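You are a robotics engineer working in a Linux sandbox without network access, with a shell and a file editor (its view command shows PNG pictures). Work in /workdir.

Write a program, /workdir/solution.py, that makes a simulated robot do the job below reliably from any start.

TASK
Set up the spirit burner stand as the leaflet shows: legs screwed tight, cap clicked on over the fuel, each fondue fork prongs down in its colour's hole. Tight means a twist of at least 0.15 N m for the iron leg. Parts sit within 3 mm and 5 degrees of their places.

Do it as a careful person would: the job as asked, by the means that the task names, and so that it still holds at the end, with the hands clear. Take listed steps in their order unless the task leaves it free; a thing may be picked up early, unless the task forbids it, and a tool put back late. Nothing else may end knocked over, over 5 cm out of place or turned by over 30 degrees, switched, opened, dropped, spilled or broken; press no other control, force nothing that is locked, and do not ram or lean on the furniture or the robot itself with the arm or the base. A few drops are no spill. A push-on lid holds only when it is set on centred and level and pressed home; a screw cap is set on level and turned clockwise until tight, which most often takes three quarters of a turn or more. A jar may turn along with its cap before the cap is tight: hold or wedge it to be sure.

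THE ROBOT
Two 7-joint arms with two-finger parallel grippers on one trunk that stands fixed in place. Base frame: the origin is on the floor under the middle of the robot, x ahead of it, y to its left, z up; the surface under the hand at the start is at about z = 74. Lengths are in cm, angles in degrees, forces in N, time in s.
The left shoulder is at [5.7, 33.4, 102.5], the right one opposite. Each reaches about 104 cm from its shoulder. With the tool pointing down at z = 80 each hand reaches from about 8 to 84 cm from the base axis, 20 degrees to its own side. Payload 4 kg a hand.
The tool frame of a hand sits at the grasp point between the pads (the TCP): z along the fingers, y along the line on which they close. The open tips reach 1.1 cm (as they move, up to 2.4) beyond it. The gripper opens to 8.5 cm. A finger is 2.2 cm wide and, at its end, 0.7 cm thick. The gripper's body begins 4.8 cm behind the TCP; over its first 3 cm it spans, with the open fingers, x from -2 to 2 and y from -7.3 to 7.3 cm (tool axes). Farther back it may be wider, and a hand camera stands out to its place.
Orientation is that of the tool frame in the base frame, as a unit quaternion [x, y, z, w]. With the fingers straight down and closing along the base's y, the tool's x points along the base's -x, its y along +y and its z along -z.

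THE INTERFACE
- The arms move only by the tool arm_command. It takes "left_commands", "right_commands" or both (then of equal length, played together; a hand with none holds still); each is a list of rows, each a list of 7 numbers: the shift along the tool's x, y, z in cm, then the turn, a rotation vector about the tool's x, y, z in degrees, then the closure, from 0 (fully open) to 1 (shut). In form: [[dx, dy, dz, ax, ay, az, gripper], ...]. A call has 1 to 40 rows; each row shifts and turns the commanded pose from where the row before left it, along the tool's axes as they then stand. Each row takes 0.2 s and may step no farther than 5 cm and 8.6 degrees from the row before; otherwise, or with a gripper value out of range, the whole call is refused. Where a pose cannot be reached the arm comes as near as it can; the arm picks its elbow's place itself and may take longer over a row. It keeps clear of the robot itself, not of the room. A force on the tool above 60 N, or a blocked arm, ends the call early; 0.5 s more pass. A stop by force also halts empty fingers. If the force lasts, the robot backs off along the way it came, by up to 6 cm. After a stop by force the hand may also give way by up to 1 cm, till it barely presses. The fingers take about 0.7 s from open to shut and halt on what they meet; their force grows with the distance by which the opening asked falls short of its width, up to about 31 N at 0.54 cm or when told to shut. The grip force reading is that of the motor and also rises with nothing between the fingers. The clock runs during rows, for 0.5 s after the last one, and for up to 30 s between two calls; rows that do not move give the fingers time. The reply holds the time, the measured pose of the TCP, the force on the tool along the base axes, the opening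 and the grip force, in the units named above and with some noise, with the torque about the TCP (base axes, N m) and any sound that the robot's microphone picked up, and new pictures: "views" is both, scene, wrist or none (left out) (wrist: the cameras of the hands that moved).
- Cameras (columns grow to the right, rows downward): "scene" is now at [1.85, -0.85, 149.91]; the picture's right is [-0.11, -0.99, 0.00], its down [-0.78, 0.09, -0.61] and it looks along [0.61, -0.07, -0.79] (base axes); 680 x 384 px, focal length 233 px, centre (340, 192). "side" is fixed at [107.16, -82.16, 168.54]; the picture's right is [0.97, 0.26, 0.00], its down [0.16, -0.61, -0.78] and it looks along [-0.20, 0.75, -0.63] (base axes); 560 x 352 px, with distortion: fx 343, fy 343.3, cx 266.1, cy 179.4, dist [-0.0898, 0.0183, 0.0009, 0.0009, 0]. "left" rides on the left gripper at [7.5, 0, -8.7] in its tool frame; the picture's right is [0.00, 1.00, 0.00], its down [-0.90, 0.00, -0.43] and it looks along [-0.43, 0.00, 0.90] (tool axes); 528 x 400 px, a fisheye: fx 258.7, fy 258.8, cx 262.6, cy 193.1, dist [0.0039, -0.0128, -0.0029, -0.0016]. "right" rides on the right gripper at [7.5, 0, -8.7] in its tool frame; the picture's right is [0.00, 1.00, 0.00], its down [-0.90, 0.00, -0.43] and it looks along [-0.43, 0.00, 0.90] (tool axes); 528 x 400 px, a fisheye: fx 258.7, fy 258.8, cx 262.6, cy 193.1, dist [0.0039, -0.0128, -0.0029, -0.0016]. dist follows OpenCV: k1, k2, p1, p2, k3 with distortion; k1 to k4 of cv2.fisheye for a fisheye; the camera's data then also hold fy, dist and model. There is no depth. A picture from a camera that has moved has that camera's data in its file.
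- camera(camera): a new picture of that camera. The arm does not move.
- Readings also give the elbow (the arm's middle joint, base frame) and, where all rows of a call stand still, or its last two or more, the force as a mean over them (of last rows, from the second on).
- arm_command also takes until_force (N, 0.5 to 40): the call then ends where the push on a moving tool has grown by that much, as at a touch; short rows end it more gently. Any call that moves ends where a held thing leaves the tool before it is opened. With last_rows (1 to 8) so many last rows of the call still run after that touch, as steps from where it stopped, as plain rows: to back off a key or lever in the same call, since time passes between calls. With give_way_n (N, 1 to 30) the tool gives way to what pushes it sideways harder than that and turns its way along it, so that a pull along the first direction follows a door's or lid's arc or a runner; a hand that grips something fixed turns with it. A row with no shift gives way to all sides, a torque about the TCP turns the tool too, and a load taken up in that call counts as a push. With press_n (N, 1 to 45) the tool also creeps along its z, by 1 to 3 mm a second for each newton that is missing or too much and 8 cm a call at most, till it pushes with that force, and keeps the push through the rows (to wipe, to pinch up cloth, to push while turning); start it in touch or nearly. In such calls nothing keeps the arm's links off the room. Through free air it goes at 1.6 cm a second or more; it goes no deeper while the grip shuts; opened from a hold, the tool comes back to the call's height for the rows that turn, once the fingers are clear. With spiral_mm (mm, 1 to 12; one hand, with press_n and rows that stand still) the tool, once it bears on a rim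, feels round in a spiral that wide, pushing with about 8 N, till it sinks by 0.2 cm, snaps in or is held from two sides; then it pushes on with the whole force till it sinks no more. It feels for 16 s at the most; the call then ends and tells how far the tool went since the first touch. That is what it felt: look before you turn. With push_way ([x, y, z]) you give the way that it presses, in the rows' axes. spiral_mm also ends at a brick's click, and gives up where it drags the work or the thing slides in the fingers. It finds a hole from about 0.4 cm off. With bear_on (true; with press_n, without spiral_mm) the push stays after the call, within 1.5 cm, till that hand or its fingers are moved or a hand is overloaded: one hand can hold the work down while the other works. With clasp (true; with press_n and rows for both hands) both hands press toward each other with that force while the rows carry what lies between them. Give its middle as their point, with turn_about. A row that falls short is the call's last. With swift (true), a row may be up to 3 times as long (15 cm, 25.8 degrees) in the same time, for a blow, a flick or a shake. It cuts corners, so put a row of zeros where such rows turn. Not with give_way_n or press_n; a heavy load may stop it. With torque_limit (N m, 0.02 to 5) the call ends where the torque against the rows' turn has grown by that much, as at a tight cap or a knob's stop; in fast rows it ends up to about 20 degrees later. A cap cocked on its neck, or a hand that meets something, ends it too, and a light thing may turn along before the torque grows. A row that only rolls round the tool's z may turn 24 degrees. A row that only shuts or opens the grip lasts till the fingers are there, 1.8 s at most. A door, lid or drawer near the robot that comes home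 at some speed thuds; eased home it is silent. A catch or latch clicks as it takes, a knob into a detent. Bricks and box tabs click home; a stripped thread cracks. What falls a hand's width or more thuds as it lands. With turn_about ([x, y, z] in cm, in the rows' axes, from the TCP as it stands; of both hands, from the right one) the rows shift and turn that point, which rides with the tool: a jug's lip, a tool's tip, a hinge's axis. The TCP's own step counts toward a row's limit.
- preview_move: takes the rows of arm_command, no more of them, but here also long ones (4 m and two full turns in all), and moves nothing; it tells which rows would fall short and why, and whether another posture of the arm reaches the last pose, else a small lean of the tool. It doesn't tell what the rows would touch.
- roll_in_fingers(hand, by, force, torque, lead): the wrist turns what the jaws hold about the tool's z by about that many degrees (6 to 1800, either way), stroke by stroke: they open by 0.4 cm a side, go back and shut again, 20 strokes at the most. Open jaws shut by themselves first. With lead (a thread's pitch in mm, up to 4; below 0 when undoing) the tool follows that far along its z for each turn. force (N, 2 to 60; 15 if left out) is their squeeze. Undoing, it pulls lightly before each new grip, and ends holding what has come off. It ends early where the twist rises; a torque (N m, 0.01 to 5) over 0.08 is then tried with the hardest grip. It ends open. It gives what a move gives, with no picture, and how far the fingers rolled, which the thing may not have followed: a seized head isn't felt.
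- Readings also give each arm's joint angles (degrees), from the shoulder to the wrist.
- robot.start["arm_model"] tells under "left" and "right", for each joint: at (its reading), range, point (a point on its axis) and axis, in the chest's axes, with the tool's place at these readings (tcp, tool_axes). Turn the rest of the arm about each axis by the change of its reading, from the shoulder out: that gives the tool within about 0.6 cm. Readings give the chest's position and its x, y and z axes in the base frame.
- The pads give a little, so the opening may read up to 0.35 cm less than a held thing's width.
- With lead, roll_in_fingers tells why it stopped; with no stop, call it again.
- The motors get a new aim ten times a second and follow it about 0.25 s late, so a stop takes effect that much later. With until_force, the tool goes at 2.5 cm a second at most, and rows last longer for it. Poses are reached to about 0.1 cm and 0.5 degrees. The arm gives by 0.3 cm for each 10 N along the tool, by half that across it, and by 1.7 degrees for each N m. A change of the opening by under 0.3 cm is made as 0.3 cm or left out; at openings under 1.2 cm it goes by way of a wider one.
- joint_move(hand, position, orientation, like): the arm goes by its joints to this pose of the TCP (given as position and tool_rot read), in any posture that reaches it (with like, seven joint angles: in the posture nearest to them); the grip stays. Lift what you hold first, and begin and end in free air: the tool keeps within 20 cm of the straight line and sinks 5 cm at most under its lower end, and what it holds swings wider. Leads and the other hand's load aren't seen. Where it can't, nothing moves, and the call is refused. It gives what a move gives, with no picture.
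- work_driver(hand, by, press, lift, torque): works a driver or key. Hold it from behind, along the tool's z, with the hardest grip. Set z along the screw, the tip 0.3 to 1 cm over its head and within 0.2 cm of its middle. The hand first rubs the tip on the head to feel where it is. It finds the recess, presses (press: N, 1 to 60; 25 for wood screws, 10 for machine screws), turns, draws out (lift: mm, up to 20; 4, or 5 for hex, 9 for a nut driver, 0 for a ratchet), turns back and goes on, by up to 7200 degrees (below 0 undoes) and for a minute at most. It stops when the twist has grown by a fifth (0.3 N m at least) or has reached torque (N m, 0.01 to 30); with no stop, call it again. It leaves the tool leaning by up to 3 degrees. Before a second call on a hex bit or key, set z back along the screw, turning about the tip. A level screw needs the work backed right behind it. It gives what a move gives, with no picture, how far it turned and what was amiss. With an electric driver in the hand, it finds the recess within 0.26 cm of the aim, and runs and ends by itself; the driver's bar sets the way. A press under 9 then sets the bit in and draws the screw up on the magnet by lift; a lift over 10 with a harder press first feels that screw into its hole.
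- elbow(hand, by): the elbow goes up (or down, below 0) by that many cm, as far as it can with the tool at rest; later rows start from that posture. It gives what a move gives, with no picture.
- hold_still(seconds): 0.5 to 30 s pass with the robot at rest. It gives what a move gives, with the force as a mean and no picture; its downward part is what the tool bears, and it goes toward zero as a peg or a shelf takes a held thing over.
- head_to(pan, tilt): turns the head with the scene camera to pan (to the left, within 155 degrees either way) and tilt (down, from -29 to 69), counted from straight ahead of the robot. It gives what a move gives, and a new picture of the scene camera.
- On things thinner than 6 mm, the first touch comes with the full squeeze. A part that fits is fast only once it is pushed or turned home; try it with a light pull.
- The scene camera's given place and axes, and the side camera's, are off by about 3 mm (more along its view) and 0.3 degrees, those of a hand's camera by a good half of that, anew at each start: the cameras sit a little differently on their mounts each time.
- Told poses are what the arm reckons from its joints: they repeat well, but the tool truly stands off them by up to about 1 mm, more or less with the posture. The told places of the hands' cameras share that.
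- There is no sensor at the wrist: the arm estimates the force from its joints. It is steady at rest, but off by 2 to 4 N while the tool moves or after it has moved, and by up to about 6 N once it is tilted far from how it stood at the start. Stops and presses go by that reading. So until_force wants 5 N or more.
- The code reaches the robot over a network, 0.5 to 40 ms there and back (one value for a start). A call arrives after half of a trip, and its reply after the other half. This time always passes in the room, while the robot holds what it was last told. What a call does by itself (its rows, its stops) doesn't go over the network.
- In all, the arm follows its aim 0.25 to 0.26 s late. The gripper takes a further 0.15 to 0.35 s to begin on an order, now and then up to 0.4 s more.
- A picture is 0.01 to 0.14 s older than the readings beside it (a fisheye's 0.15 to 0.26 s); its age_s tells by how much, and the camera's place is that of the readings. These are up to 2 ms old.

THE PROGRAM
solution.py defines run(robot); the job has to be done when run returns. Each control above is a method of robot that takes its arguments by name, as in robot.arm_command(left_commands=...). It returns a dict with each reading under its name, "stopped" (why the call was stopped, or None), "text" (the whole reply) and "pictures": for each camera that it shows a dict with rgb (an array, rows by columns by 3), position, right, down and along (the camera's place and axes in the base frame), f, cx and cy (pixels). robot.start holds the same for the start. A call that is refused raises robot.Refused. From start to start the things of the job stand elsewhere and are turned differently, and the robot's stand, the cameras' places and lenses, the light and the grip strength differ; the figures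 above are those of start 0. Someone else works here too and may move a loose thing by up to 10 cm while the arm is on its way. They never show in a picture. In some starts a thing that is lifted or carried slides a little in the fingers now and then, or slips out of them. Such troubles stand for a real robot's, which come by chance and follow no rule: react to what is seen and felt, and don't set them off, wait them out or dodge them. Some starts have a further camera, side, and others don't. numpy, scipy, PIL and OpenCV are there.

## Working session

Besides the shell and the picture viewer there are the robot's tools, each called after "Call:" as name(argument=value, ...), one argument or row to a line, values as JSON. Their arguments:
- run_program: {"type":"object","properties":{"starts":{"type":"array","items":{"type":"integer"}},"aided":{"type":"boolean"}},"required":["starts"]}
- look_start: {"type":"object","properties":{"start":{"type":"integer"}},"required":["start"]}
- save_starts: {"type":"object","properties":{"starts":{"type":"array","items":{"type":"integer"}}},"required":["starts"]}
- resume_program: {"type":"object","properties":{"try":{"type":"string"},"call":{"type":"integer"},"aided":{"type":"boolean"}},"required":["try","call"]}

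Start 0 reads:
clock: 0.0
left_position: [52.08, 29.69, 103.07]
left_tool_rot: [0.0, 1.0, 0.0, 0.0]
left_force: [0.0, 0.0, 0.0]
left_moment: [0.0, 0.0, 0.0]
left_opening: 8.52
left_finger_force: 0.1
left_joint angles: [-33.8, 37.9, -69.9, 80.5, 35.3, 85.5, 145.5]
left_elbow: [26.48, 47.88, 136.1]
right_position: [50.71, -19.53, 99.59]
right_tool_rot: [0.0, 1.0, 0.0, 0.0]
right_force: [0.0, 0.0, 0.0]
right_moment: [0.0, 0.0, 0.0]
right_opening: 8.52
right_finger_force: 0.1
right_joint angles: [-13.8, 32.4, -50.4, 84.2, 25.3, 75.2, 141.4]
right_elbow: [27.28, -39.01, 138.32]
chest position: [-0.0, -0.0, 102.49]
chest axes: [[1.0, 0.0, 0.0], [0.0, 1.0, 0.0], [0.0, 0.0, 1.0]]
head pan, tilt: [-6.5, 52.1]
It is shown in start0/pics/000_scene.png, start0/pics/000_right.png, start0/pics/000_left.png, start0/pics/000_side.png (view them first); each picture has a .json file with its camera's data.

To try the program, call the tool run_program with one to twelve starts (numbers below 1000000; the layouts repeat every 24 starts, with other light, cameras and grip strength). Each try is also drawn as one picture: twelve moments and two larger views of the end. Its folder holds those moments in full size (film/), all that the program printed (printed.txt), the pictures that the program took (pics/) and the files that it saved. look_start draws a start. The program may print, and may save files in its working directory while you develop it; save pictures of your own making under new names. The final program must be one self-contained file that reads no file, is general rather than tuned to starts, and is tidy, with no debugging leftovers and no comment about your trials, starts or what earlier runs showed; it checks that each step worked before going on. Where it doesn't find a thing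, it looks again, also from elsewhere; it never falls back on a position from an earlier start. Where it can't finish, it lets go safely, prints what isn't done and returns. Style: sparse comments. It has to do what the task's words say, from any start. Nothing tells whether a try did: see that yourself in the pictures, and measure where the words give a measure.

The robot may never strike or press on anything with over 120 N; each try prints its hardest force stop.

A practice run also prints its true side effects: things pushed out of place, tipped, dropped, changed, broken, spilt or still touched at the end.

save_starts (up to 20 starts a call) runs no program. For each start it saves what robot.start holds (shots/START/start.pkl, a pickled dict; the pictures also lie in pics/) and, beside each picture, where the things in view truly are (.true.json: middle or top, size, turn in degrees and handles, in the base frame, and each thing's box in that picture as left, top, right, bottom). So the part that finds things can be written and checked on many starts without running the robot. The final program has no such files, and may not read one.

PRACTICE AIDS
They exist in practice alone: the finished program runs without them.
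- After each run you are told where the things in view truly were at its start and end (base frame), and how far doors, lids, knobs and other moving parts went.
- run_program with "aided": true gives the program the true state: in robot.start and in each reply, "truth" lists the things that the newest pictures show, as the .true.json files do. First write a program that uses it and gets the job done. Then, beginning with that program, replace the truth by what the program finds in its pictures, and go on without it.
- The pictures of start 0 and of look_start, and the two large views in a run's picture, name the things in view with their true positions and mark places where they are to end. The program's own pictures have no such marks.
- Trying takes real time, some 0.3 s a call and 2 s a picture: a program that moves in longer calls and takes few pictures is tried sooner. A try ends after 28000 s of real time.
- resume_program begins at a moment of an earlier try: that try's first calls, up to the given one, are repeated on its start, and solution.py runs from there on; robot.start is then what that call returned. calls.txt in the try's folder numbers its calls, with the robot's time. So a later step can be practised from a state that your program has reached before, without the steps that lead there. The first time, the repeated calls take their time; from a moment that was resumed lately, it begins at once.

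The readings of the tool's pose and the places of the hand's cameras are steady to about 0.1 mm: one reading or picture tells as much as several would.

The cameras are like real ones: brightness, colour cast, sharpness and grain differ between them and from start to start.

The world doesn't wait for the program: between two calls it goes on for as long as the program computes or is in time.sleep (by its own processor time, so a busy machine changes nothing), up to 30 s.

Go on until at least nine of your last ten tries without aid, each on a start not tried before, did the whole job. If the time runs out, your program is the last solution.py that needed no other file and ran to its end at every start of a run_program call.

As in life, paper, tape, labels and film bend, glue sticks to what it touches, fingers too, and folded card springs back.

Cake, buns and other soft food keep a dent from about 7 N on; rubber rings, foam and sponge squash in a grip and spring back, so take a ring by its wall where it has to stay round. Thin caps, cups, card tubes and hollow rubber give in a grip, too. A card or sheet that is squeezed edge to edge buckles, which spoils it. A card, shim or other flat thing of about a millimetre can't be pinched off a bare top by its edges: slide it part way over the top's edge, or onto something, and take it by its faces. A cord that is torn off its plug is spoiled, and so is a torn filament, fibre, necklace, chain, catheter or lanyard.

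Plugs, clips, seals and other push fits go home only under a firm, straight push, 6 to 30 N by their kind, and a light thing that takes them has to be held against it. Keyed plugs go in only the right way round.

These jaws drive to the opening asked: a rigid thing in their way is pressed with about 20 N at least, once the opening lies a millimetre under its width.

```bash
cd /workdir; ls -laR . | head -60; cat start0/pics/*.json; nproc; free -g; python3 -c "import cv2, scipy, numpy; print(cv2.__version__, scipy.__version__, numpy.__version__)"; python3 --version
```

```text
.:
total 16
drwxr-xr-x  4 agent agent 4096 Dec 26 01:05 .
drwxr-xr-x 22 root  root  4096 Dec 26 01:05 ..
drwxr-xr-x  2 agent agent 4096 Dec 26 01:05 pics
drwxr-xr-x  3 agent agent 4096 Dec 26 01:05 start0

./pics:
total 8
drwxr-xr-x 2 agent agent 4096 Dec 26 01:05 .
drwxr-xr-x 4 agent agent 4096 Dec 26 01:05 ..

./start0:
total 12
drwxr-xr-x 3 agent agent 4096 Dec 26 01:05 .
drwxr-xr-x 4 agent agent 4096 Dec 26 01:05 ..
drwxr-xr-x 2 agent agent 4096 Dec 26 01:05 pics

./start0/pics:
total 1476
drwxr-xr-x 2 agent agent   4096 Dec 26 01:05 .
drwxr-xr-x 3 agent agent   4096 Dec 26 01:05 ..
-rw-r--r-- 1 agent agent    269 Jan  1  1970 000_left.json
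-rw-r--r-- 1 agent agent 321120 Jan  1  1970 000_left.png
-rw-r--r-- 1 agent agent    271 Jan  1  1970 000_right.json
-rw-r--r-- 1 agent agent 343985 Jan  1  1970 000_right.png
-rw-r--r-- 1 agent agent    196 Jan  1  1970 000_scene.json
-rw-r--r-- 1 agent agent 445883 Jan  1  1970 000_scene.png
-rw-r--r-- 1 agent agent    275 Jan  1  1970 000_side.json
-rw-r--r-- 1 agent agent 370656 Jan  1  1970 000_side.png
{"position": [44.56, 29.67, 111.77], "right": [-0.0004, 1.0, -0.0007], "down": [0.9028, 0.0007, 0.43], "along": [0.43, -0.0004, -0.9028], "f": 258.7, "cx": 262.6, "cy": 193.1, "fy": 258.8, "dist": [0.0039, -0.0128, -0.0029, -0.0016], "model": "fisheye", "age_s": 0.218}{"position": [43.26, -19.48, 108.37], "right": [-0.0005, 1.0, -0.0001], "down": [0.903, 0.0005, 0.4296], "along": [0.4296, 0.0001, -0.903], "f": 258.7, "cx": 262.6, "cy": 193.1, "fy": 258.8, "dist": [0.0039, -0.0128, -0.0029, -0.0016], "model": "fisheye", "age_s": 0.235}{"position": [1.85, -0.85, 149.91], "right": [-0.1125, -0.9937, 0.0], "down": [-0.7844, 0.0888, -0.6138], "along": [0.6099, -0.0691, -0.7895], "f": 233.0, "cx": 340.0, "cy": 192.0, "age_s": 0.032}{"position": [107.16, -82.16, 168.54], "right": [0.9653, 0.2612, 0.0], "down": [0.1649, -0.6095, -0.7755], "along": [-0.2025, 0.7486, -0.6314], "f": 343.0, "cx": 266.1, "cy": 179.4, "fy": 343.3, "dist": [-0.0898, 0.0183, 0.0009, 0.0009, 0], "model": "radial", "age_s": 0.076}2
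               total        used        free      shared  buff/cache   available
Mem:               3           0           3           0           0           3
Swap:              0           0           0
4.12.0 1.16.1 2.3.5
Python 3.13.15
```

View /workdir/start0/pics/000_scene.png

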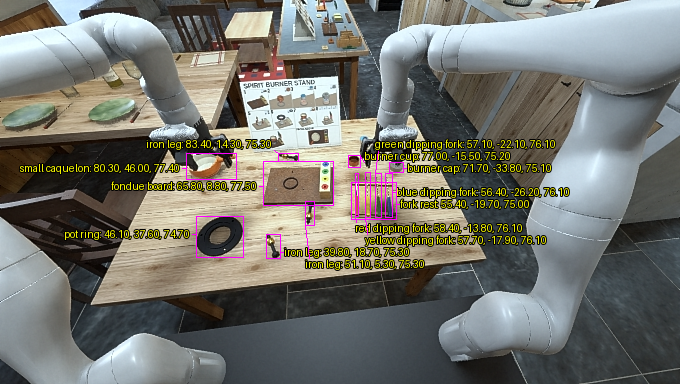

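View /workdir/start0/pics/000_right.png

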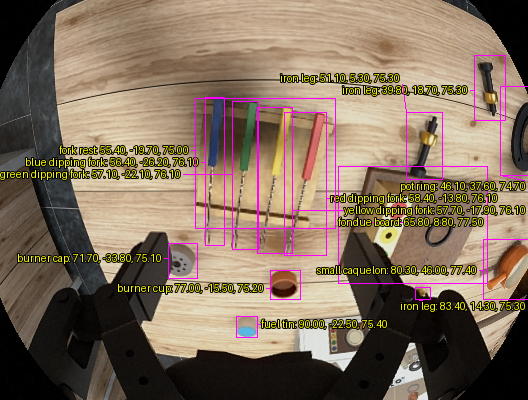

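View /workdir/start0/pics/000_left.png

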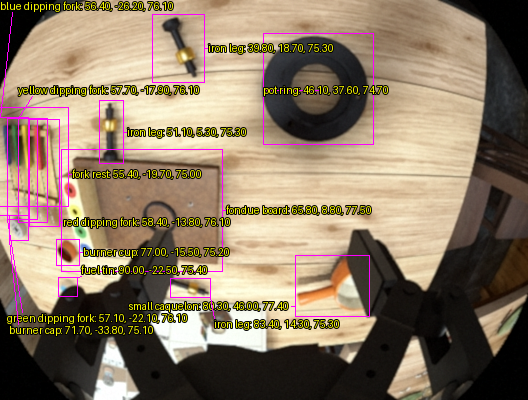

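View /workdir/start0/pics/000_side.png

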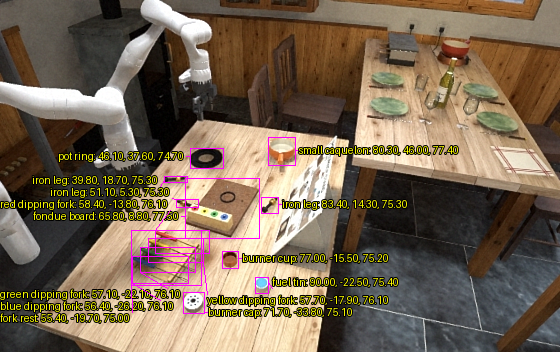

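Call:
save_starts(
  starts=[0,1,2,3,4,5,6,7,8,9,10,11],
)

```text
shots/0: start.pkl, pics/000_scene.true.json, pics/000_right.true.json, pics/000_left.true.json, pics/000_side.true.json
shots/1: start.pkl, pics/000_scene.true.json, pics/000_right.true.json, pics/000_left.true.json, pics/000_side.true.json
shots/2: start.pkl, pics/000_scene.true.json, pics/000_right.true.json, pics/000_left.true.json, pics/000_side.true.json
shots/3: start.pkl, pics/000_scene.true.json, pics/000_right.true.json, pics/000_left.true.json, pics/000_side.true.json
shots/4: start.pkl, pics/000_scene.true.json, pics/000_right.true.json, pics/000_left.true.json, pics/000_side.true.json
shots/5: start.pkl, pics/000_scene.true.json, pics/000_right.true.json, pics/000_left.true.json, pics/000_side.true.json
shots/6: start.pkl, pics/000_scene.true.json, pics/000_right.true.json, pics/000_left.true.json, pics/000_side.true.json
shots/7: start.pkl, pics/000_scene.true.json, pics/000_right.true.json, pics/000_left.true.json, pics/000_side.true.json
shots/8: start.pkl, pics/000_scene.true.json, pics/000_right.true.json, pics/000_left.true.json, pics/000_side.true.json
shots/9: start.pkl, pics/000_scene.true.json, pics/000_right.true.json, pics/000_left.true.json, pics/000_side.true.json
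shots/10: start.pkl, pics/000_scene.true.json, pics/000_right.true.json, pics/000_left.true.json, pics/000_side.true.json
shots/11: start.pkl, pics/000_scene.true.json, pics/000_right.true.json, pics/000_left.true.json, pics/000_side.true.json
```

Call:
look_start(
  start=1,
)

```text
clock: 0.0
left_position: [52.38, 14.37, 102.22]
left_tool_rot: [0.0, 1.0, -0.001, 0.001]
left_force: [0.0, 0.0, 0.0]
left_moment: [0.0, 0.0, 0.0]
left_opening: 8.53
left_finger_force: 0.0
left_joint angles: [1.4, 31.5, -35.5, 74.3, 17.9, 79.6, 144.0]
left_elbow: [27.7, 33.19, 138.49]
right_position: [49.8, -21.75, 99.14]
right_tool_rot: [0.0, 1.0, 0.0, 0.001]
right_force: [0.0, 0.0, 0.0]
right_moment: [0.0, 0.0, 0.0]
right_opening: 8.53
right_finger_force: 0.0
right_joint angles: [-18.2, 31.0, -51.8, 87.8, 25.0, 73.4, 143.2]
right_elbow: [25.99, -40.41, 138.82]
chest position: [-0.0, 0.0, 102.48]
chest axes: [[1.0, 0.0004, 0.0], [-0.0004, 1.0, 0.0], [0.0, 0.0, 1.0]]
head pan, tilt: [-16.4, 55.5]
pictures: runs/002_start1/pics/000_scene.png, runs/002_start1/pics/000_right.png, runs/002_start1/pics/000_left.png, runs/002_start1/pics/000_side.png
```

```bash
cd /workdir; cat shots/0/pics/000_scene.true.json; echo; cat shots/0/pics/000_right.true.json; echo; python3 -c "
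import pickle
d=pickle.load(open('shots/0/start.pkl','rb'))
for k,v in d.items():
    if k=='pictures':
        for c,p in v.items(): print(c,{a:(b if a!='rgb' else b.shape) for a,b in p.items()})
    else: print(k,repr(v))
"
```

```text
{"time_s": 0.0, "things": [{"name": "fondue board", "centre": [65.8, 8.8, 77.5], "size": [27.5, 19.0, 7.0], "yaw": -96.0, "tilt": 0, "foot_top_z": [74.0, 81.0], "box": [263, 161, 333, 205]}, {"name": "burner cup", "centre": [77.0, -15.5, 75.2], "size": [5.0, 5.0, 2.4], "yaw": -16.0, "tilt": 0, "foot_top_z": [74.0, 76.4], "box": [348, 155, 360, 167]}, {"name": "fuel tin", "centre": [90.0, -22.5, 75.4], "size": [4.1, 4.1, 2.8], "yaw": 110.0, "tilt": 0, "foot_top_z": [74.0, 76.8]}, {"name": "pot ring", "centre": [46.1, 37.6, 74.7], "size": [15.6, 15.6, 1.5], "yaw": -126.0, "tilt": 0, "foot_top_z": [74.0, 75.5], "box": [196, 216, 243, 257]}, {"name": "small caquelon", "centre": [80.3, 46.0, 77.4], "size": [19.8, 12.9, 6.8], "yaw": -80.0, "tilt": 0, "foot_top_z": [74.0, 80.8], "box": [186, 153, 236, 179]}, {"name": "red dipping fork", "centre": [58.4, -13.8, 76.1], "size": [1.1, 1.1, 22.0], "yaw": -99.0, "tilt": 90, "foot_top_z": [75.6, 76.7], "box": [355, 173, 358, 216]}, {"name": "yellow dipping fork", "centre": [57.7, -17.9, 76.1], "size": [1.1, 1.1, 22.0], "yaw": -99.0, "tilt": 90, "foot_top_z": [75.6, 76.7], "box": [365, 172, 370, 217]}, {"name": "green dipping fork", "centre": [57.1, -22.1, 76.1], "size": [1.1, 1.1, 22.0], "yaw": -99.0, "tilt": 90, "foot_top_z": [75.6, 76.7], "box": [375, 173, 381, 217]}, {"name": "blue dipping fork", "centre": [56.4, -26.2, 76.1], "size": [1.1, 1.1, 22.0], "yaw": -99.0, "tilt": 90, "foot_top_z": [75.6, 76.7], "box": [385, 173, 392, 217]}, {"name": "iron leg", "centre": [39.8, 18.7, 75.3], "size": [2.6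, 2.6, 9.4], "yaw": 48.0, "tilt": 90, "foot_top_z": [74.0, 76.6], "box": [266, 234, 280, 258]}, {"name": "iron leg", "centre": [51.1, 5.3, 75.3], "size": [2.6, 2.6, 9.4], "yaw": -99.0, "tilt": 90, "foot_top_z": [73.7, 76.8], "box": [305, 201, 314, 225]}, {"name": "iron leg", "centre": [83.4, 14.3, 75.3], "size": [2.6, 2.6, 9.4], "yaw": 69.0, "tilt": 90, "foot_top_z": [74.0, 76.6], "box": [278, 153, 298, 161]}, {"name": "burner cap", "centre": [71.7, -33.8, 75.1], "size": [5.7, 5.7, 2.2], "yaw": 92.0, "tilt": 0, "foot_top_z": [74.0, 76.2], "box": [389, 162, 403, 172]}, {"name": "fork rest", "centre": [55.4, -19.7, 75.0], "size": [17.0, 17.0, 1.9], "yaw": -99.0, "tilt": 0, "foot_top_z": [74.0, 75.9], "box": [351, 182, 396, 219]}]}
{"time_s": 0.0, "things": [{"name": "fondue board", "centre": [65.8, 8.8, 77.5], "size": [27.5, 19.0, 7.0], "yaw": -96.0, "tilt": 0, "foot_top_z": [74.0, 81.0], "box": [338, 166, 487, 283]}, {"name": "burner cup", "centre": [77.0, -15.5, 75.2], "size": [5.0, 5.0, 2.4], "yaw": -16.0, "tilt": 0, "foot_top_z": [74.0, 76.4], "box": [270, 270, 300, 299]}, {"name": "fuel tin", "centre": [90.0, -22.5, 75.4], "size": [4.1, 4.1, 2.8], "yaw": 110.0, "tilt": 0, "foot_top_z": [74.0, 76.8], "box": [236, 316, 257, 337]}, {"name": "pot ring", "centre": [46.1, 37.6, 74.7], "size": [15.6, 15.6, 1.5], "yaw": -126.0, "tilt": 0, "foot_top_z": [74.0, 75.5], "box": [500, 86, 548, 175]}, {"name": "small caquelon", "centre": [80.3, 46.0, 77.4], "size": [19.8, 12.9, 6.8], "yaw": -80.0, "tilt": 0, "foot_top_z": [74.0, 80.8], "box": [483, 239, 534, 299]}, {"name": "red dipping fork", "centre": [58.4, -13.8, 76.1], "size": [1.1, 1.1, 22.0], "yaw": -99.0, "tilt": 90, "foot_top_z": [75.6, 76.7], "box": [284, 112, 326, 255]}, {"name": "yellow dipping fork", "centre": [57.7, -17.9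, 76.1], "size": [1.1, 1.1, 22.0], "yaw": -99.0, "tilt": 90, "foot_top_z": [75.6, 76.7], "box": [257, 107, 292, 253]}, {"name": "green dipping fork", "centre": [57.1, -22.1, 76.1], "size": [1.1, 1.1, 22.0], "yaw": -99.0, "tilt": 90, "foot_top_z": [75.6, 76.7], "box": [232, 101, 258, 249]}, {"name": "blue dipping fork", "centre": [56.4, -26.2, 76.1], "size": [1.1, 1.1, 22.0], "yaw": -99.0, "tilt": 90, "foot_top_z": [75.6, 76.7], "box": [205, 97, 224, 245]}, {"name": "iron leg", "centre": [39.8, 18.7, 75.3], "size": [2.6, 2.6, 9.4], "yaw": 48.0, "tilt": 90, "foot_top_z": [74.0, 76.6], "box": [474, 55, 505, 120]}, {"name": "iron leg", "centre": [51.1, 5.3, 75.3], "size": [2.6, 2.6, 9.4], "yaw": -99.0, "tilt": 90, "foot_top_z": [73.7, 76.8], "box": [406, 112, 442, 179]}, {"name": "iron leg", "centre": [83.4, 14.3, 75.3], "size": [2.6, 2.6, 9.4], "yaw": 69.0, "tilt": 90, "foot_top_z": [74.0, 76.6], "box": [415, 287, 430, 299]}, {"name": "burner cap", "centre": [71.7, -33.8, 75.1], "size": [5.7, 5.7, 2.2], "yaw": 92.0, "tilt": 0, "foot_top_z": [74.0, 76.2], "box": [168, 243, 197, 278]}, {"name": "fork rest", "centre": [55.4, -19.7, 75.0], "size": [17.0, 17.0, 1.9], "yaw": -99.0, "tilt": 0, "foot_top_z": [74.0, 75.9], "box": [195, 98, 335, 228]}]}
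stopped None
text 'clock: 0.0\nleft_position: [52.08, 29.69, 103.07]\nleft_tool_rot: [0.0, 1.0, 0.0, 0.0]\nleft_force: [0.0, 0.0, 0.0]\nleft_moment: [0.0, 0.0, 0.0]\nleft_opening: 8.52\nleft_finger_force: 0.1\nleft_joint angles: [-33.8, 37.9, -69.9, 80.5, 35.3, 85.5, 145.5]\nleft_elbow: [26.48, 47.88, 136.1]\nright_position: [50.71, -19.53, 99.59]\nright_tool_rot: [0.0, 1.0, 0.0, 0.0]\nright_force: [0.0, 0.0, 0.0]\nright_moment: [0.0, 0.0, 0.0]\nright_opening: 8.52\nright_finger_force: 0.1\nright_joint angles: [-13.8, 32.4, -50.4, 84.2, 25.3, 75.2, 141.4]\nright_elbow: [27.28, -39.01, 138.32]\nchest position: [-0.0, -0.0, 102.49]\nchest axes: [[1.0, 0.0, 0.0], [0.0, 1.0, 0.0], [0.0, 0.0, 1.0]]\nhead pan, tilt: [-6.5, 52.1]'
clock 0.0
left_position [52.08, 29.69, 103.07]
left_tool_rot [0.0, 1.0, 0.0, 0.0]
left_force [0.0, 0.0, 0.0]
left_moment [0.0, 0.0, 0.0]
left_opening 8.52
left_finger_force 0.1
left_joint angles [-33.8, 37.9, -69.9, 80.5, 35.3, 85.5, 145.5]
left_elbow [26.48, 47.88, 136.1]
right_position [50.71, -19.53, 99.59]
right_tool_rot [0.0, 1.0, 0.0, 0.0]
right_force [0.0, 0.0, 0.0]
right_moment [0.0, 0.0, 0.0]
right_opening 8.52
right_finger_force 0.1
right_joint angles [-13.8, 32.4, -50.4, 84.2, 25.3, 75.2, 141.4]
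right_elbow [27.28, -39.01, 138.32]
chest position [-0.0, -0.0, 102.49]
chest axes [[1.0, 0.0, 0.0], [0.0, 1.0, 0.0], [0.0, 0.0, 1.0]]
head pan, tilt [-6.5, 52.1]
scene {'position': array([  1.85,  -0.85, 149.91]), 'right': array([-0.1125, -0.9937,  0.    ]), 'down': array([-0.7844,  0.0888, -0.6138]), 'along': array([ 0.6099, -0.0691, -0.7895]), 'f': 233.0, 'cx': 340.0, 'cy': 192.0, 'age_s': 0.032, 'rgb': (384, 680, 3)}
right {'position': array([ 43.26, -19.48, 108.37]), 'right': array([-5.e-04,  1.e+00, -1.e-04]), 'down': array([9.030e-01, 5.000e-04, 4.296e-01]), 'along': array([ 4.296e-01,  1.000e-04, -9.030e-01]), 'f': 258.7, 'cx': 262.6, 'cy': 193.1, 'fy': 258.8, 'dist': array([ 0.0039, -0.0128, -0.0029, -0.0016]), 'model': 'fisheye', 'age_s': 0.235, 'rgb': (400, 528, 3)}
left {'position': array([ 44.56,  29.67, 111.77]), 'right': array([-4.e-04,  1.e+00, -7.e-04]), 'down': array([9.028e-01, 7.000e-04, 4.300e-01]), 'along': array([ 4.300e-01, -4.000e-04, -9.028e-01]), 'f': 258.7, 'cx': 262.6, 'cy': 193.1, 'fy': 258.8, 'dist': array([ 0.0039, -0.0128, -0.0029, -0.0016]), 'model': 'fisheye', 'age_s': 0.218, 'rgb': (400, 528, 3)}
side {'position': array([107.16, -82.16, 168.54]), 'right': array([0.9653, 0.2612, 0.    ]), 'down': array([ 0.1649, -0.6095, -0.7755]), 'along': array([-0.2025,  0.7486, -0.6314]), 'f': 343.0, 'cx': 266.1, 'cy': 179.4, 'fy': 343.3, 'dist': array([-0.0898,  0.0183,  0.0009,  0.0009,  0.    ]), 'model': 'radial', 'age_s': 0.076, 'rgb': (352, 560, 3)}
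arm_model {'left': {'at': [-33.83, 37.86, -69.92, 80.49, 35.32, 85.53, 145.52], 'range': [[-175.0, 175.0], [-126.0, 126.0], [-175.0, 175.0], [2.0, 145.0], [-175.0, 175.0], [-117.0, 117.0], [-175.0, 175.0]], 'point': [[6.0, 33.0, -12.84], [5.7, 33.45, 0.0], [16.07, 41.16, 16.61], [26.52, 47.91, 33.59], [43.39, 35.7, 32.35], [52.08, 29.71, 31.53], [52.08, 29.69, 14.78]], 'axis': [[0.0, 0.0, -1.0], [-0.5568, 0.8307, 0.0], [0.5098, 0.3417, 0.7896], [0.4249, 0.698, -0.5764], [0.822, -0.5642, -0.0773], [0.5659, 0.8245, 0.0001], [0.0006, -0.0003, -1.0]], 'slides': [False, False, False, False, False, False, False], 'tcp': [52.09, 29.69, 0.58], 'tool_axes': [[-1.0, -0.0003, -0.0006], [-0.0003, 1.0, -0.0003], [0.0006, -0.0003, -1.0]]}, 'right': {'at': [-13.84, 32.37, -50.43, 84.23, 25.26, 75.23, 141.4], 'range': [[-175.0, 175.0], [-126.0, 126.0], [-175.0, 175.0], [2.0, 145.0], [-175.0, 175.0], [-117.0, 117.0], [-175.0, 175.0]], 'point': [[6.0, -33.0, -12.84], [5.87, -33.52, 0.0], [16.65, -36.83, 17.77], [27.28, -39.03, 35.8], [42.72, -25.96, 30.76], [50.72, -19.55, 28.07], [50.71, -19.53, 11.32]], 'axis': [[0.0, 0.0, 1.0], [0.2392, 0.971, 0.0], [-0.5198, 0.128, -0.8446], [-0.4799, 0.7742, 0.4127], [-0.7554, -0.6038, 0.2543], [-0.6244, 0.7811, 0.0], [-0.0004, -0.0003, 1.0]], 'slides': [False, False, False, False, False, False, False], 'tcp': [50.72, -19.52, -2.88], 'tool_axes': [[-1.0, -0.0006, -0.0004], [-0.0006, 1.0, 0.0003], [0.0004, 0.0003, -1.0]]}}
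```

View /workdir/runs/002_start1/pics/000_scene.png

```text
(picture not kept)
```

View /workdir/shots/0/pics/000_scene.png

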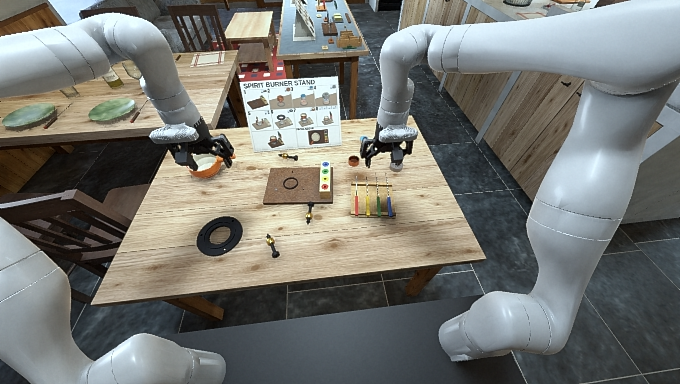

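Call:
save_starts(
  starts=[12,13,14,15,16,17,18,19,20,21,22,23],
)

```text
shots/12: start.pkl, pics/000_scene.true.json, pics/000_right.true.json, pics/000_left.true.json, pics/000_side.true.json
shots/13: start.pkl, pics/000_scene.true.json, pics/000_right.true.json, pics/000_left.true.json, pics/000_side.true.json
shots/14: start.pkl, pics/000_scene.true.json, pics/000_right.true.json, pics/000_left.true.json, pics/000_side.true.json
shots/15: start.pkl, pics/000_scene.true.json, pics/000_right.true.json, pics/000_left.true.json, pics/000_side.true.json
shots/16: start.pkl, pics/000_scene.true.json, pics/000_right.true.json, pics/000_left.true.json, pics/000_side.true.json
shots/17: start.pkl, pics/000_scene.true.json, pics/000_right.true.json, pics/000_left.true.json, pics/000_side.true.json
shots/18: start.pkl, pics/000_scene.true.json, pics/000_right.true.json, pics/000_left.true.json, pics/000_side.true.json
shots/19: start.pkl, pics/000_scene.true.json, pics/000_right.true.json, pics/000_left.true.json, pics/000_side.true.json
shots/20: start.pkl, pics/000_scene.true.json, pics/000_right.true.json, pics/000_left.true.json, pics/000_side.true.json
shots/21: start.pkl, pics/000_scene.true.json, pics/000_right.true.json, pics/000_left.true.json, pics/000_side.true.json
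shots/22: start.pkl, pics/000_scene.true.json, pics/000_right.true.json, pics/000_left.true.json, pics/000_side.true.json
shots/23: start.pkl, pics/000_scene.true.json, pics/000_right.true.json, pics/000_left.true.json, pics/000_side.true.json
```

```bash
cd /workdir; mkdir -p v; python3 -c "
import cv2, numpy as np
for k in range(4):
    ims=[]
    for s in range(6*k,6*k+6):
        im=cv2.imread(f'shots/{s}/pics/000_scene.png')
        if im is None: im=np.zeros((384,680,3),np.uint8)
        cv2.putText(im,str(s),(10,30),0,1,(0,255,255),2)
        ims.append(im)
    cv2.imwrite(f'v/all{k}.png',np.vstack([np.hstack(ims[i:i+2]) for i in (0,2,4)]))
"
```

```text
(no output)
```

View /workdir/v/all0.png

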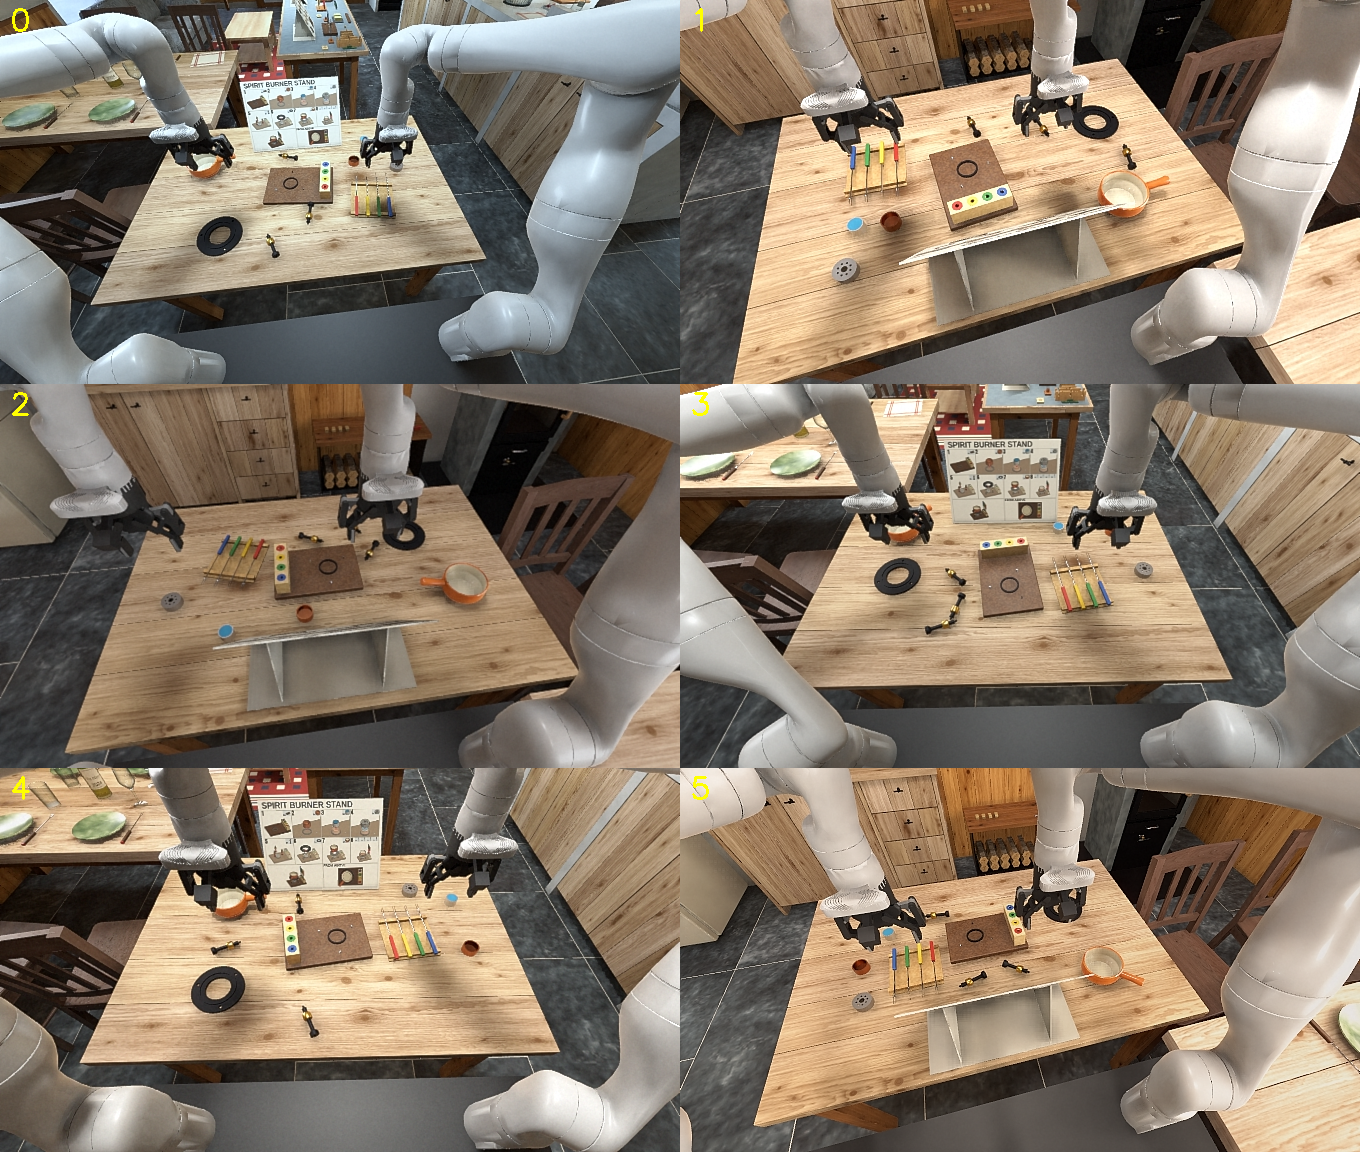

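View /workdir/v/all1.png

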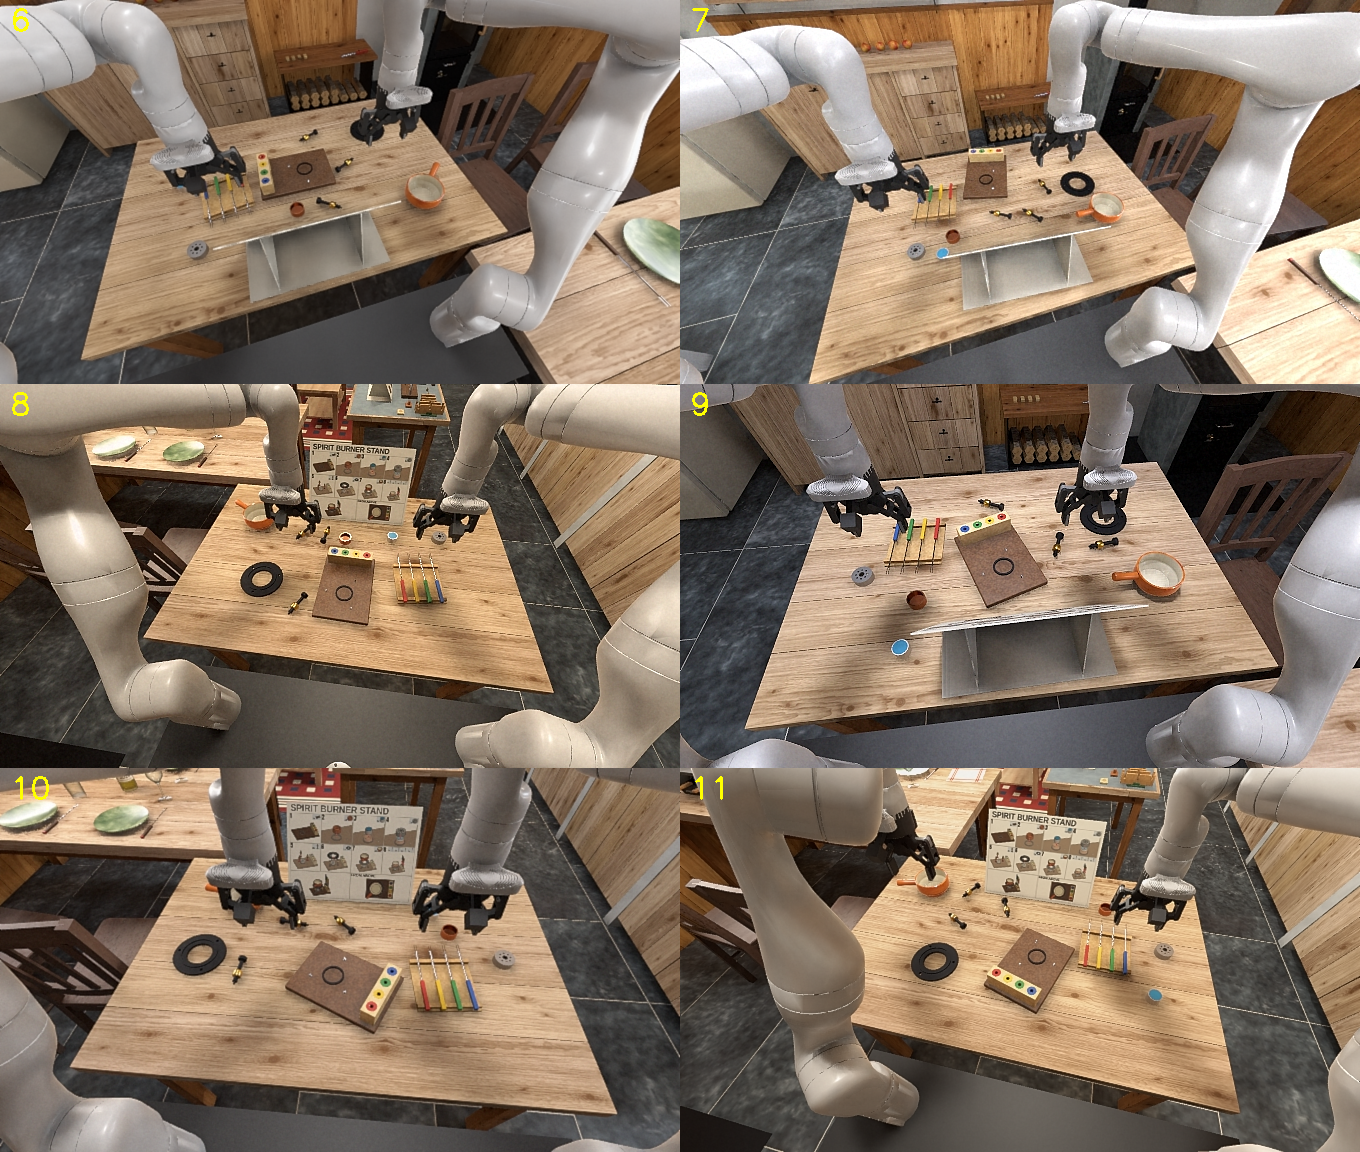

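```bash
cd /workdir; cat > tr.py <<'E'
import json,glob,pickle
def truth(s):
    out=[]
    for f in sorted(glob.glob(f'shots/{s}/pics/*.true.json')):
        for t in json.load(open(f))['things']:
            if not any(o['name']==t['name'] and o['centre']==t['centre'] for o in out): out.append(t)
    return out
if __name__=='__main__':
  for s in range(24):
    T=truth(s)
    d=pickle.load(open(f'shots/{s}/start.pkl','rb'))
    print(s, d['left_position'][:2],d['right_position'][:2],d['head pan, tilt'], 'side' in d['pictures'])
    print('   ', '; '.join(f"{t['name'].replace('dipping fork','').replace('burner ','')} {t['centre'][0]:.0f},{t['centre'][1]:.0f}@{t['yaw']:.0f}" for t in sorted(T,key=lambda t:t['name'])))
E
python3 tr.py; python3 -c "
from tr import *
import collections
S=collections.defaultdict(set)
for s in range(24):
    for t in truth(s): S[t['name']].add((tuple(t['size']),t['centre'][2],t['tilt']))
for k,v in S.items(): print(k,v)
"
```

```text
0 [52.08, 29.69] [50.71, -19.53] [-6.5, 52.1] True
    blue  56,-26@-99; cap 72,-34@92; cup 77,-16@-16; fondue board 66,9@-96; fork rest 55,-20@-99; fuel tin 90,-22@110; green  57,-22@-99; iron leg 40,19@48; iron leg 51,5@-99; iron leg 83,14@69; pot ring 46,38@-126; red  58,-14@-99; small caquelon 80,46@-80; yellow  58,-18@-99
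1 [52.38, 14.37] [49.8, -21.75] [-16.4, 55.5] True
    blue  69,29@88; cap 40,31@67; cup 51,20@121; fondue board 58,-4@-175; fork rest 71,23@88; fuel tin 52,28@-75; green  69,25@88; iron leg 80,-8@-12; iron leg 73,-30@-171; iron leg 54,-51@-11; leaflet 31,-10@90; pot ring 71,-48@60; red  69,17@88; small caquelon 40,-45@-90; yellow  69,21@88
2 [46.02, 28.89] [43.71, -14.24] [-8.2, 52.1] True
    blue  72,30@73; cap 57,42@-89; cup 48,3@8; fondue board 63,-2@91; fork rest 72,24@73; fuel tin 44,24@-71; green  71,26@73; iron leg 78,-2@-111; iron leg 82,-17@-144; iron leg 69,-22@144; leaflet 33,-3@90; pot ring 76,-35@75; red  68,18@73; small caquelon 50,-43@84; yellow  70,22@73
3 [47.71, 26.07] [42.42, -17.84] [-1.1, 53.5] True
    blue  55,-27@-81; cap 59,-44@-179; cup 78,-37@92; fondue board 56,3@8; fork rest 52,-21@-81; fuel tin 80,-16@102; green  55,-23@-81; iron leg 45,19@104; iron leg 39,23@-70; iron leg 57,21@48; pot ring 58,41@-94; red  53,-15@-81; small caquelon 82,41@-45; yellow  54,-19@-81
4 [41.73, 19.18] [48.2, -25.02] [-1.2, 55.9] True
    blue  63,-30@-83; cap 82,-28@145; cup 55,-43@-16; fondue board 60,4@99; fork rest 61,-24@-83; fuel tin 76,-42@-121; green  63,-26@-83; iron leg 32,8@48; iron leg 58,36@-67; iron leg 77,13@9; pot ring 43,35@-13; red  62,-17@-83; small caquelon 76,34@-88; yellow  62,-22@-83
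5 [43.66, 14.39] [42.3, -18.06] [-13.9, 52.7] True
    blue  60,26@92; cap 53,35@-125; cup 67,37@-133; fondue board 71,-6@-89; fork rest 62,19@92; fuel tin 80,28@-79; green  60,22@92; iron leg 86,11@60; iron leg 52,2@107; iron leg 54,-13@-127; leaflet 36,-4@90; pot ring 79,-38@-8; red  61,13@92; small caquelon 44,-42@-139; yellow  60,17@92
6 [43.78, 14.01] [46.76, -27.64] [-16.7, 52.8] True
    blue  64,28@98; cap 46,31@141; cup 52,-2@-62; fondue board 70,-4@90; fork rest 66,22@98; fuel tin 74,37@-50; green  64,24@98; iron leg 68,-24@-55; iron leg 52,-13@-127; iron leg 89,-13@115; leaflet 36,-4@90; pot ring 86,-40@-18; red  65,15@98; small caquelon 48,-48@-46; yellow  65,19@98
7 [43.54, 14.84] [47.85, -25.77] [-15.9, 47.6] True
    blue  70,21@83; cap 50,22@-122; cup 53,9@-4; fondue board 82,-9@-12; fork rest 72,14@83; fuel tin 46,13@-13; green  70,17@83; iron leg 58,-10@113; iron leg 55,-22@38; iron leg 68,-32@13; leaflet 35,-13@86; pot ring 66,-48@-4; red  69,8@83; small caquelon 48,-48@95; yellow  69,13@83
8 [50.68, 19.57] [50.81, -19.19] [7.5, 55.0] True
    blue  57,-28@-83; cap 78,-31@-49; cup 72,8@-149; fondue board 49,5@-2; fork rest 54,-22@-83; fuel tin 75,-12@151; green  57,-23@-83; iron leg 74,26@108; iron leg 40,20@154; iron leg 74,16@-7; pot ring 49,36@78; red  56,-15@-83; small caquelon 80,49@63; yellow  56,-19@-83
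9 [49.36, 22.76] [50.02, -21.24] [-6.8, 55.0] True
    blue  68,31@87; cap 58,38@-177; cup 48,22@-25; fondue board 60,-1@19; fork rest 70,24@87; fuel tin 34,25@-77; green  68,26@87; iron leg 84,0@58; iron leg 62,-34@97; iron leg 63,-20@159; leaflet 32,-6@91; pot ring 74,-37@173; red  67,18@87; small caquelon 47,-42@92; yellow  68,22@87
10 [42.51, 17.55] [43.19, -15.79] [5.0, 52.7] True
    blue  55,-30@-85; cap 62,-42@-132; cup 72,-28@24; fondue board 50,4@-115; fork rest 53,-24@-85; fuel tin 79,-23@-153; green  55,-26@-85; iron leg 73,6@52; iron leg 52,34@179; iron leg 72,21@-99; pot ring 58,48@-6; red  54,-18@-85; small caquelon 81,42@85; yellow  54,-22@-85
11 [49.02, 38.29] [52.12, -15.32] [13.0, 54.2] True
    blue  66,-20@-90; cap 68,-33@-137; cup 84,-13@-133; fondue board 52,10@162; fork rest 64,-14@-90; fuel tin 49,-29@-110; green  66,-16@-90; iron leg 66,41@81; iron leg 76,24@-157; iron leg 83,41@155; pot ring 48,41@-53; red  66,-8@-90; small caquelon 80,59@114; yellow  66,-12@-90
12 [41.16, 20.5] [42.35, -17.76] [-13.9, 54.3] True
    blue  72,34@84; cap 38,25@-122; cup 49,17@-164; fondue board 61,0@173; fuel tin 49,26@101; green  72,30@84; iron leg 90,-21@-4; iron leg 73,-21@138; iron leg 55,-18@-105; leaflet 31,-4@90; pot ring 64,-41@89; red  71,22@84; small caquelon 38,-41@103; yellow  71,26@84
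13 [32.45, 55.66] [42.82, -16.75] [-1.7, 49.2] True
    blue  68,30@89; cap 46,-2@-125; cup 41,30@167; fondue board 62,-1@87; fuel tin 76,41@-117; green  68,26@89; iron leg 86,-5@-52; iron leg 75,-24@-135; iron leg 57,-24@-12; leaflet 31,-4@90; pot ring 79,-41@-67; red  68,18@89; small caquelon 42,-40@84; yellow  68,22@89
14 [51.05, 18.34] [49.15, -23.29] [0.6, 53.6] True
    blue  54,-31@-99; cap 80,-33@-138; cup 75,-8@-117; fondue board 52,2@-82; fork rest 53,-24@-99; fuel tin 72,-20@-73; green  54,-27@-99; iron leg 39,22@-29; iron leg 68,14@-102; iron leg 70,3@25; pot ring 47,37@-154; red  56,-18@-99; small caquelon 83,41@-87; yellow  55,-23@-99
15 [41.47, 19.86] [43.83, -13.88] [5.4, 53.9] True
    blue  59,-32@-98; cap 53,-40@176; cup 66,-12@-178; fondue board 46,3@-60; fork rest 58,-25@-98; fuel tin 75,-32@-68; green  59,-28@-98; iron leg 79,22@84; iron leg 39,26@-100; iron leg 49,26@164; pot ring 48,42@84; red  61,-20@-98; small caquelon 77,43@-70; yellow  60,-24@-98
16 [49.45, 22.69] [49.83, -21.87] [6.3, 54.0] True
    blue  60,-32@-86; cap 78,-42@26; cup 70,-10@-39; fondue board 53,1@97; fork rest 57,-25@-86; fuel tin 84,-29@-75; green  59,-27@-86; iron leg 57,21@59; iron leg 71,6@168; iron leg 39,22@129; pot ring 46,44@41; red  59,-19@-86; small caquelon 80,40@173; yellow  59,-23@-86
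17 [48.72, 24.07] [51.6, -16.89] [-0.9, 55.8] True
    blue  70,26@87; cap 30,23@-19; cup 52,37@-118; fondue board 64,-9@90; fork rest 71,19@87; fuel tin 70,34@107; green  69,21@87; iron leg 81,3@74; iron leg 83,-26@-59; iron leg 50,-13@78; leaflet 36,-4@87; pot ring 65,-33@-177; red  69,13@87; small caquelon 49,-40@-90; yellow  69,17@87
18 [48.99, 23.6] [49.96, -21.46] [5.1, 54.3] True
    blue  66,-36@-89; cap 63,-44@65; cup 75,-45@-95; fondue board 54,-2@128; fork rest 64,-29@-89; fuel tin 88,-36@-123; green  66,-32@-89; iron leg 76,17@109; iron leg 61,19@-168; iron leg 77,-4@35; pot ring 57,40@27; red  66,-23@-89; small caquelon 83,40@-19; yellow  66,-27@-89
19 [49.97, 21.31] [40.09, -22.63] [-20.6, 53.1] True
    blue  70,34@78; cap 38,27@-165; cup 48,20@-145; fondue board 62,-3@39; fork rest 70,27@78; fuel tin 48,30@8; green  69,30@78; iron leg 84,-10@33; iron leg 70,-25@-44; iron leg 51,-24@77; leaflet 33,-4@91; pot ring 77,-45@-46; red  67,21@78; small caquelon 50,-42@81; yellow  68,26@78
20 [43.11, 15.91] [47.34, -26.72] [-5.4, 53.6] True
    blue  55,-42@-89; cap 76,-32@-129; cup 74,-50@-74; fondue board 54,-7@-41; fork rest 53,-35@-89; fuel tin 72,-42@114; green  55,-38@-89; iron leg 57,17@142; iron leg 43,20@105; iron leg 70,20@162; pot ring 62,35@-112; red  55,-29@-89; small caquelon 86,30@86; yellow  55,-33@-89
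21 [44.59, 11.25] [47.02, -27.27] [-1.8, 52.1] True
    blue  68,-36@-90; cap 60,-46@-41; cup 81,-12@136; fondue board 55,-6@172; fork rest 66,-29@-90; fuel tin 84,-32@-163; green  68,-31@-90; iron leg 62,17@161; iron leg 45,17@170; iron leg 75,14@-107; pot ring 54,42@-31; red  68,-23@-90; small caquelon 83,36@-102; yellow  68,-27@-90
22 [42.55, 17.44] [49.83, -21.65] [7.8, 53.4] True
    blue  50,-31@-112; cap 75,-38@-9; cup 77,18@-137; fondue board 60,4@89; fork rest 50,-24@-112; fuel tin 77,-4@41; green  51,-27@-112; iron leg 38,20@-150; iron leg 65,24@173; iron leg 42,8@116; pot ring 61,39@-86; red  54,-19@-112; small caquelon 85,45@123; yellow  53,-23@-112
23 [43.95, 13.47] [47.63, -26.32] [2.0, 50.3] True
    blue  66,-33@-84; cap 58,-44@-58; cup 91,-28@-111; fondue board 62,0@-93; fork rest 63,-27@-84; fuel tin 79,4@-11; green  66,-29@-84; iron leg 76,20@86; iron leg 61,25@159; iron leg 47,-1@98; pot ring 55,41@47; red  65,-21@-84; small caquelon 81,43@-50; yellow  65,-25@-84
fondue board {((27.5, 19.0, 7.0), 77.5, 0)}
burner cup {((5.0, 5.0, 2.4), 75.2, 0)}
fuel tin {((4.1, 4.1, 2.8), 75.4, 0)}
pot ring {((15.6, 15.6, 1.5), 74.7, 0)}
small caquelon {((19.8, 12.9, 6.8), 77.4, 0)}
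red dipping fork {((1.1, 1.1, 22.0), 76.1, 90)}
yellow dipping fork {((1.1, 1.1, 22.0), 76.1, 90)}
green dipping fork {((1.1, 1.1, 22.0), 76.1, 90)}
blue dipping fork {((1.1, 1.1, 22.0), 76.1, 90)}
iron leg {((2.6, 2.6, 9.4), 78.7, 0), ((2.6, 2.6, 9.4), 75.3, 90)}
burner cap {((5.7, 5.7, 2.2), 75.1, 0)}
fork rest {((17.0, 17.0, 1.9), 75.0, 0)}
leaflet {((42.0, 19.3, 26.5), 87.3, 0)}
```

```bash
cd /workdir; cat > base.py <<'E'
import numpy as np, cv2, time
from scipy.spatial.transform import Rotation as Rot
np.set_printoptions(precision=2, suppress=True, linewidth=160)
DOWN=np.array([[-1.,0,0],[0,1,0],[0,0,-1]])
def rz(a): return Rot.from_euler('z',a,degrees=True).as_matrix()
def ry(a): return Rot.from_euler('y',a,degrees=True).as_matrix()
def rx(a): return Rot.from_euler('x',a,degrees=True).as_matrix()
class B:
    def __init__(s,robot):
        s.r=robot; s.last=robot.start; s.g={'left':0.,'right':0.}
    def pose(s,h):
        return np.array(s.last[h+'_position'],float), Rot.from_quat(s.last[h+'_tool_rot']).as_matrix()
    def move(s,h,p,R=None,g=None,step=4.,ang=8.,still=0,**kw):
        p0,R0=s.pose(h); p=np.array(p,float)
        if R is None: R=R0
        if g is not None: s.g[h]=g
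        rv=Rot.from_matrix(R0.T@R).as_rotvec(degrees=True)
        n=max(1,int(np.ceil(max(np.linalg.norm(p-p0)/step,np.linalg.norm(rv)/ang))))
        rows=[];Rc=R0
        for i in range(n):
            rows.append([*map(float,Rc.T@(p-p0)/n),*map(float,rv/n),s.g[h]])
            Rc=Rc@Rot.from_rotvec(rv/n,degrees=True).as_matrix()
        rows+=[[0,0,0,0,0,0,s.g[h]]]*still
        while rows:
            s.last=s.r.arm_command(**{h+'_commands':rows[:40]},**kw); rows=rows[40:]
            if s.last['stopped']: print('STOP',s.last['stopped']); break
        q,Q=s.pose(h)
        print(h,'->',p,'err',q-p,np.linalg.norm(Rot.from_matrix(Q.T@R).as_rotvec(degrees=True)).round(2),'t',s.last['clock'])
        return s.last
    def campose(s,c,along,right):
        along=np.array(along,float);along/=np.linalg.norm(along)
        right=np.array(right,float);right-=along*(right@along);right/=np.linalg.norm(right)
        down=np.cross(along,right)
        C=np.array([[0,1,0],[-.903,0,-.43],[-.43,0,.903]]).T
        R=np.array([right,down,along]).T@C.T
        R=Rot.from_matrix(R).as_matrix()
        return np.array(c)-R@np.array([7.5,0,-8.7]),R
E
cat base.py > solution.py; cat >> solution.py <<'E'
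def run(robot):
    b=B(robot)
    T={t['name']:t for t in robot.start['truth']}
    print(robot.start['truth'])
    print([m for m in dir(robot) if not m.startswith('__')])
    b.move('right',[45,-40,105],DOWN)
    for c,al in [([66,8,103],[1,0,-.45]),([74,17,101],[1,0,-.45]),([74,7,101],[1,0,-.45]),([74,-2,101],[1,0,-.45]),([72,-2,96],[1,0,-.45]),([72,7,96],[1,0,-.45]),([72,17,96],[1,0,-.45])]:
        p,R=b.campose(c,al,[0,-1,0])
        print(p,R)
        pr,Rr=b.campose(c,al,[0,1,0])
        r=b.move('left',pr,Rr,still=2,views='wrist')
    print(r['text']); print(r.keys())
E
python3 - <<'E'
import sys; sys.path.insert(0,'/workdir')
from base import *
b=B.__new__(B)
print(b.campose([72,17,96],[1,0,-.45],[0,1,0]))
print(b.campose([72,17,96],[1,0,-.45],[0,-1,0]))
import pickle
d=pickle.load(open('/workdir/shots/10/start.pkl','rb'));p=d['pictures']['scene']
for u,v,z in [(281,134,74),(411,137,74),(286,31,100.5),(417,38,100.5)]:
    r=p['along']+p['right']*(u-p['cx'])/p['f']+p['down']*(v-p['cy'])/p['f']
    print(p['position']+r*(z-p['position'][2])/r[2])
E
```

```text
(array([83.35, 17.  , 94.22]), array([[-0.76,  0.  ,  0.65],
       [ 0.  ,  1.  ,  0.  ],
       [-0.65,  0.  , -0.76]]))
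(array([80.86, 17.  , 88.69]), array([[-0.02,  0.  ,  1.  ],
       [ 0.  , -1.  ,  0.  ],
       [ 1.  ,  0.  ,  0.02]]))
[82.91 28.32 74.  ]
[ 85.32 -16.6   74.  ]
[101.69  26.56 100.5 ]
[100.85 -14.51 100.5 ]
```

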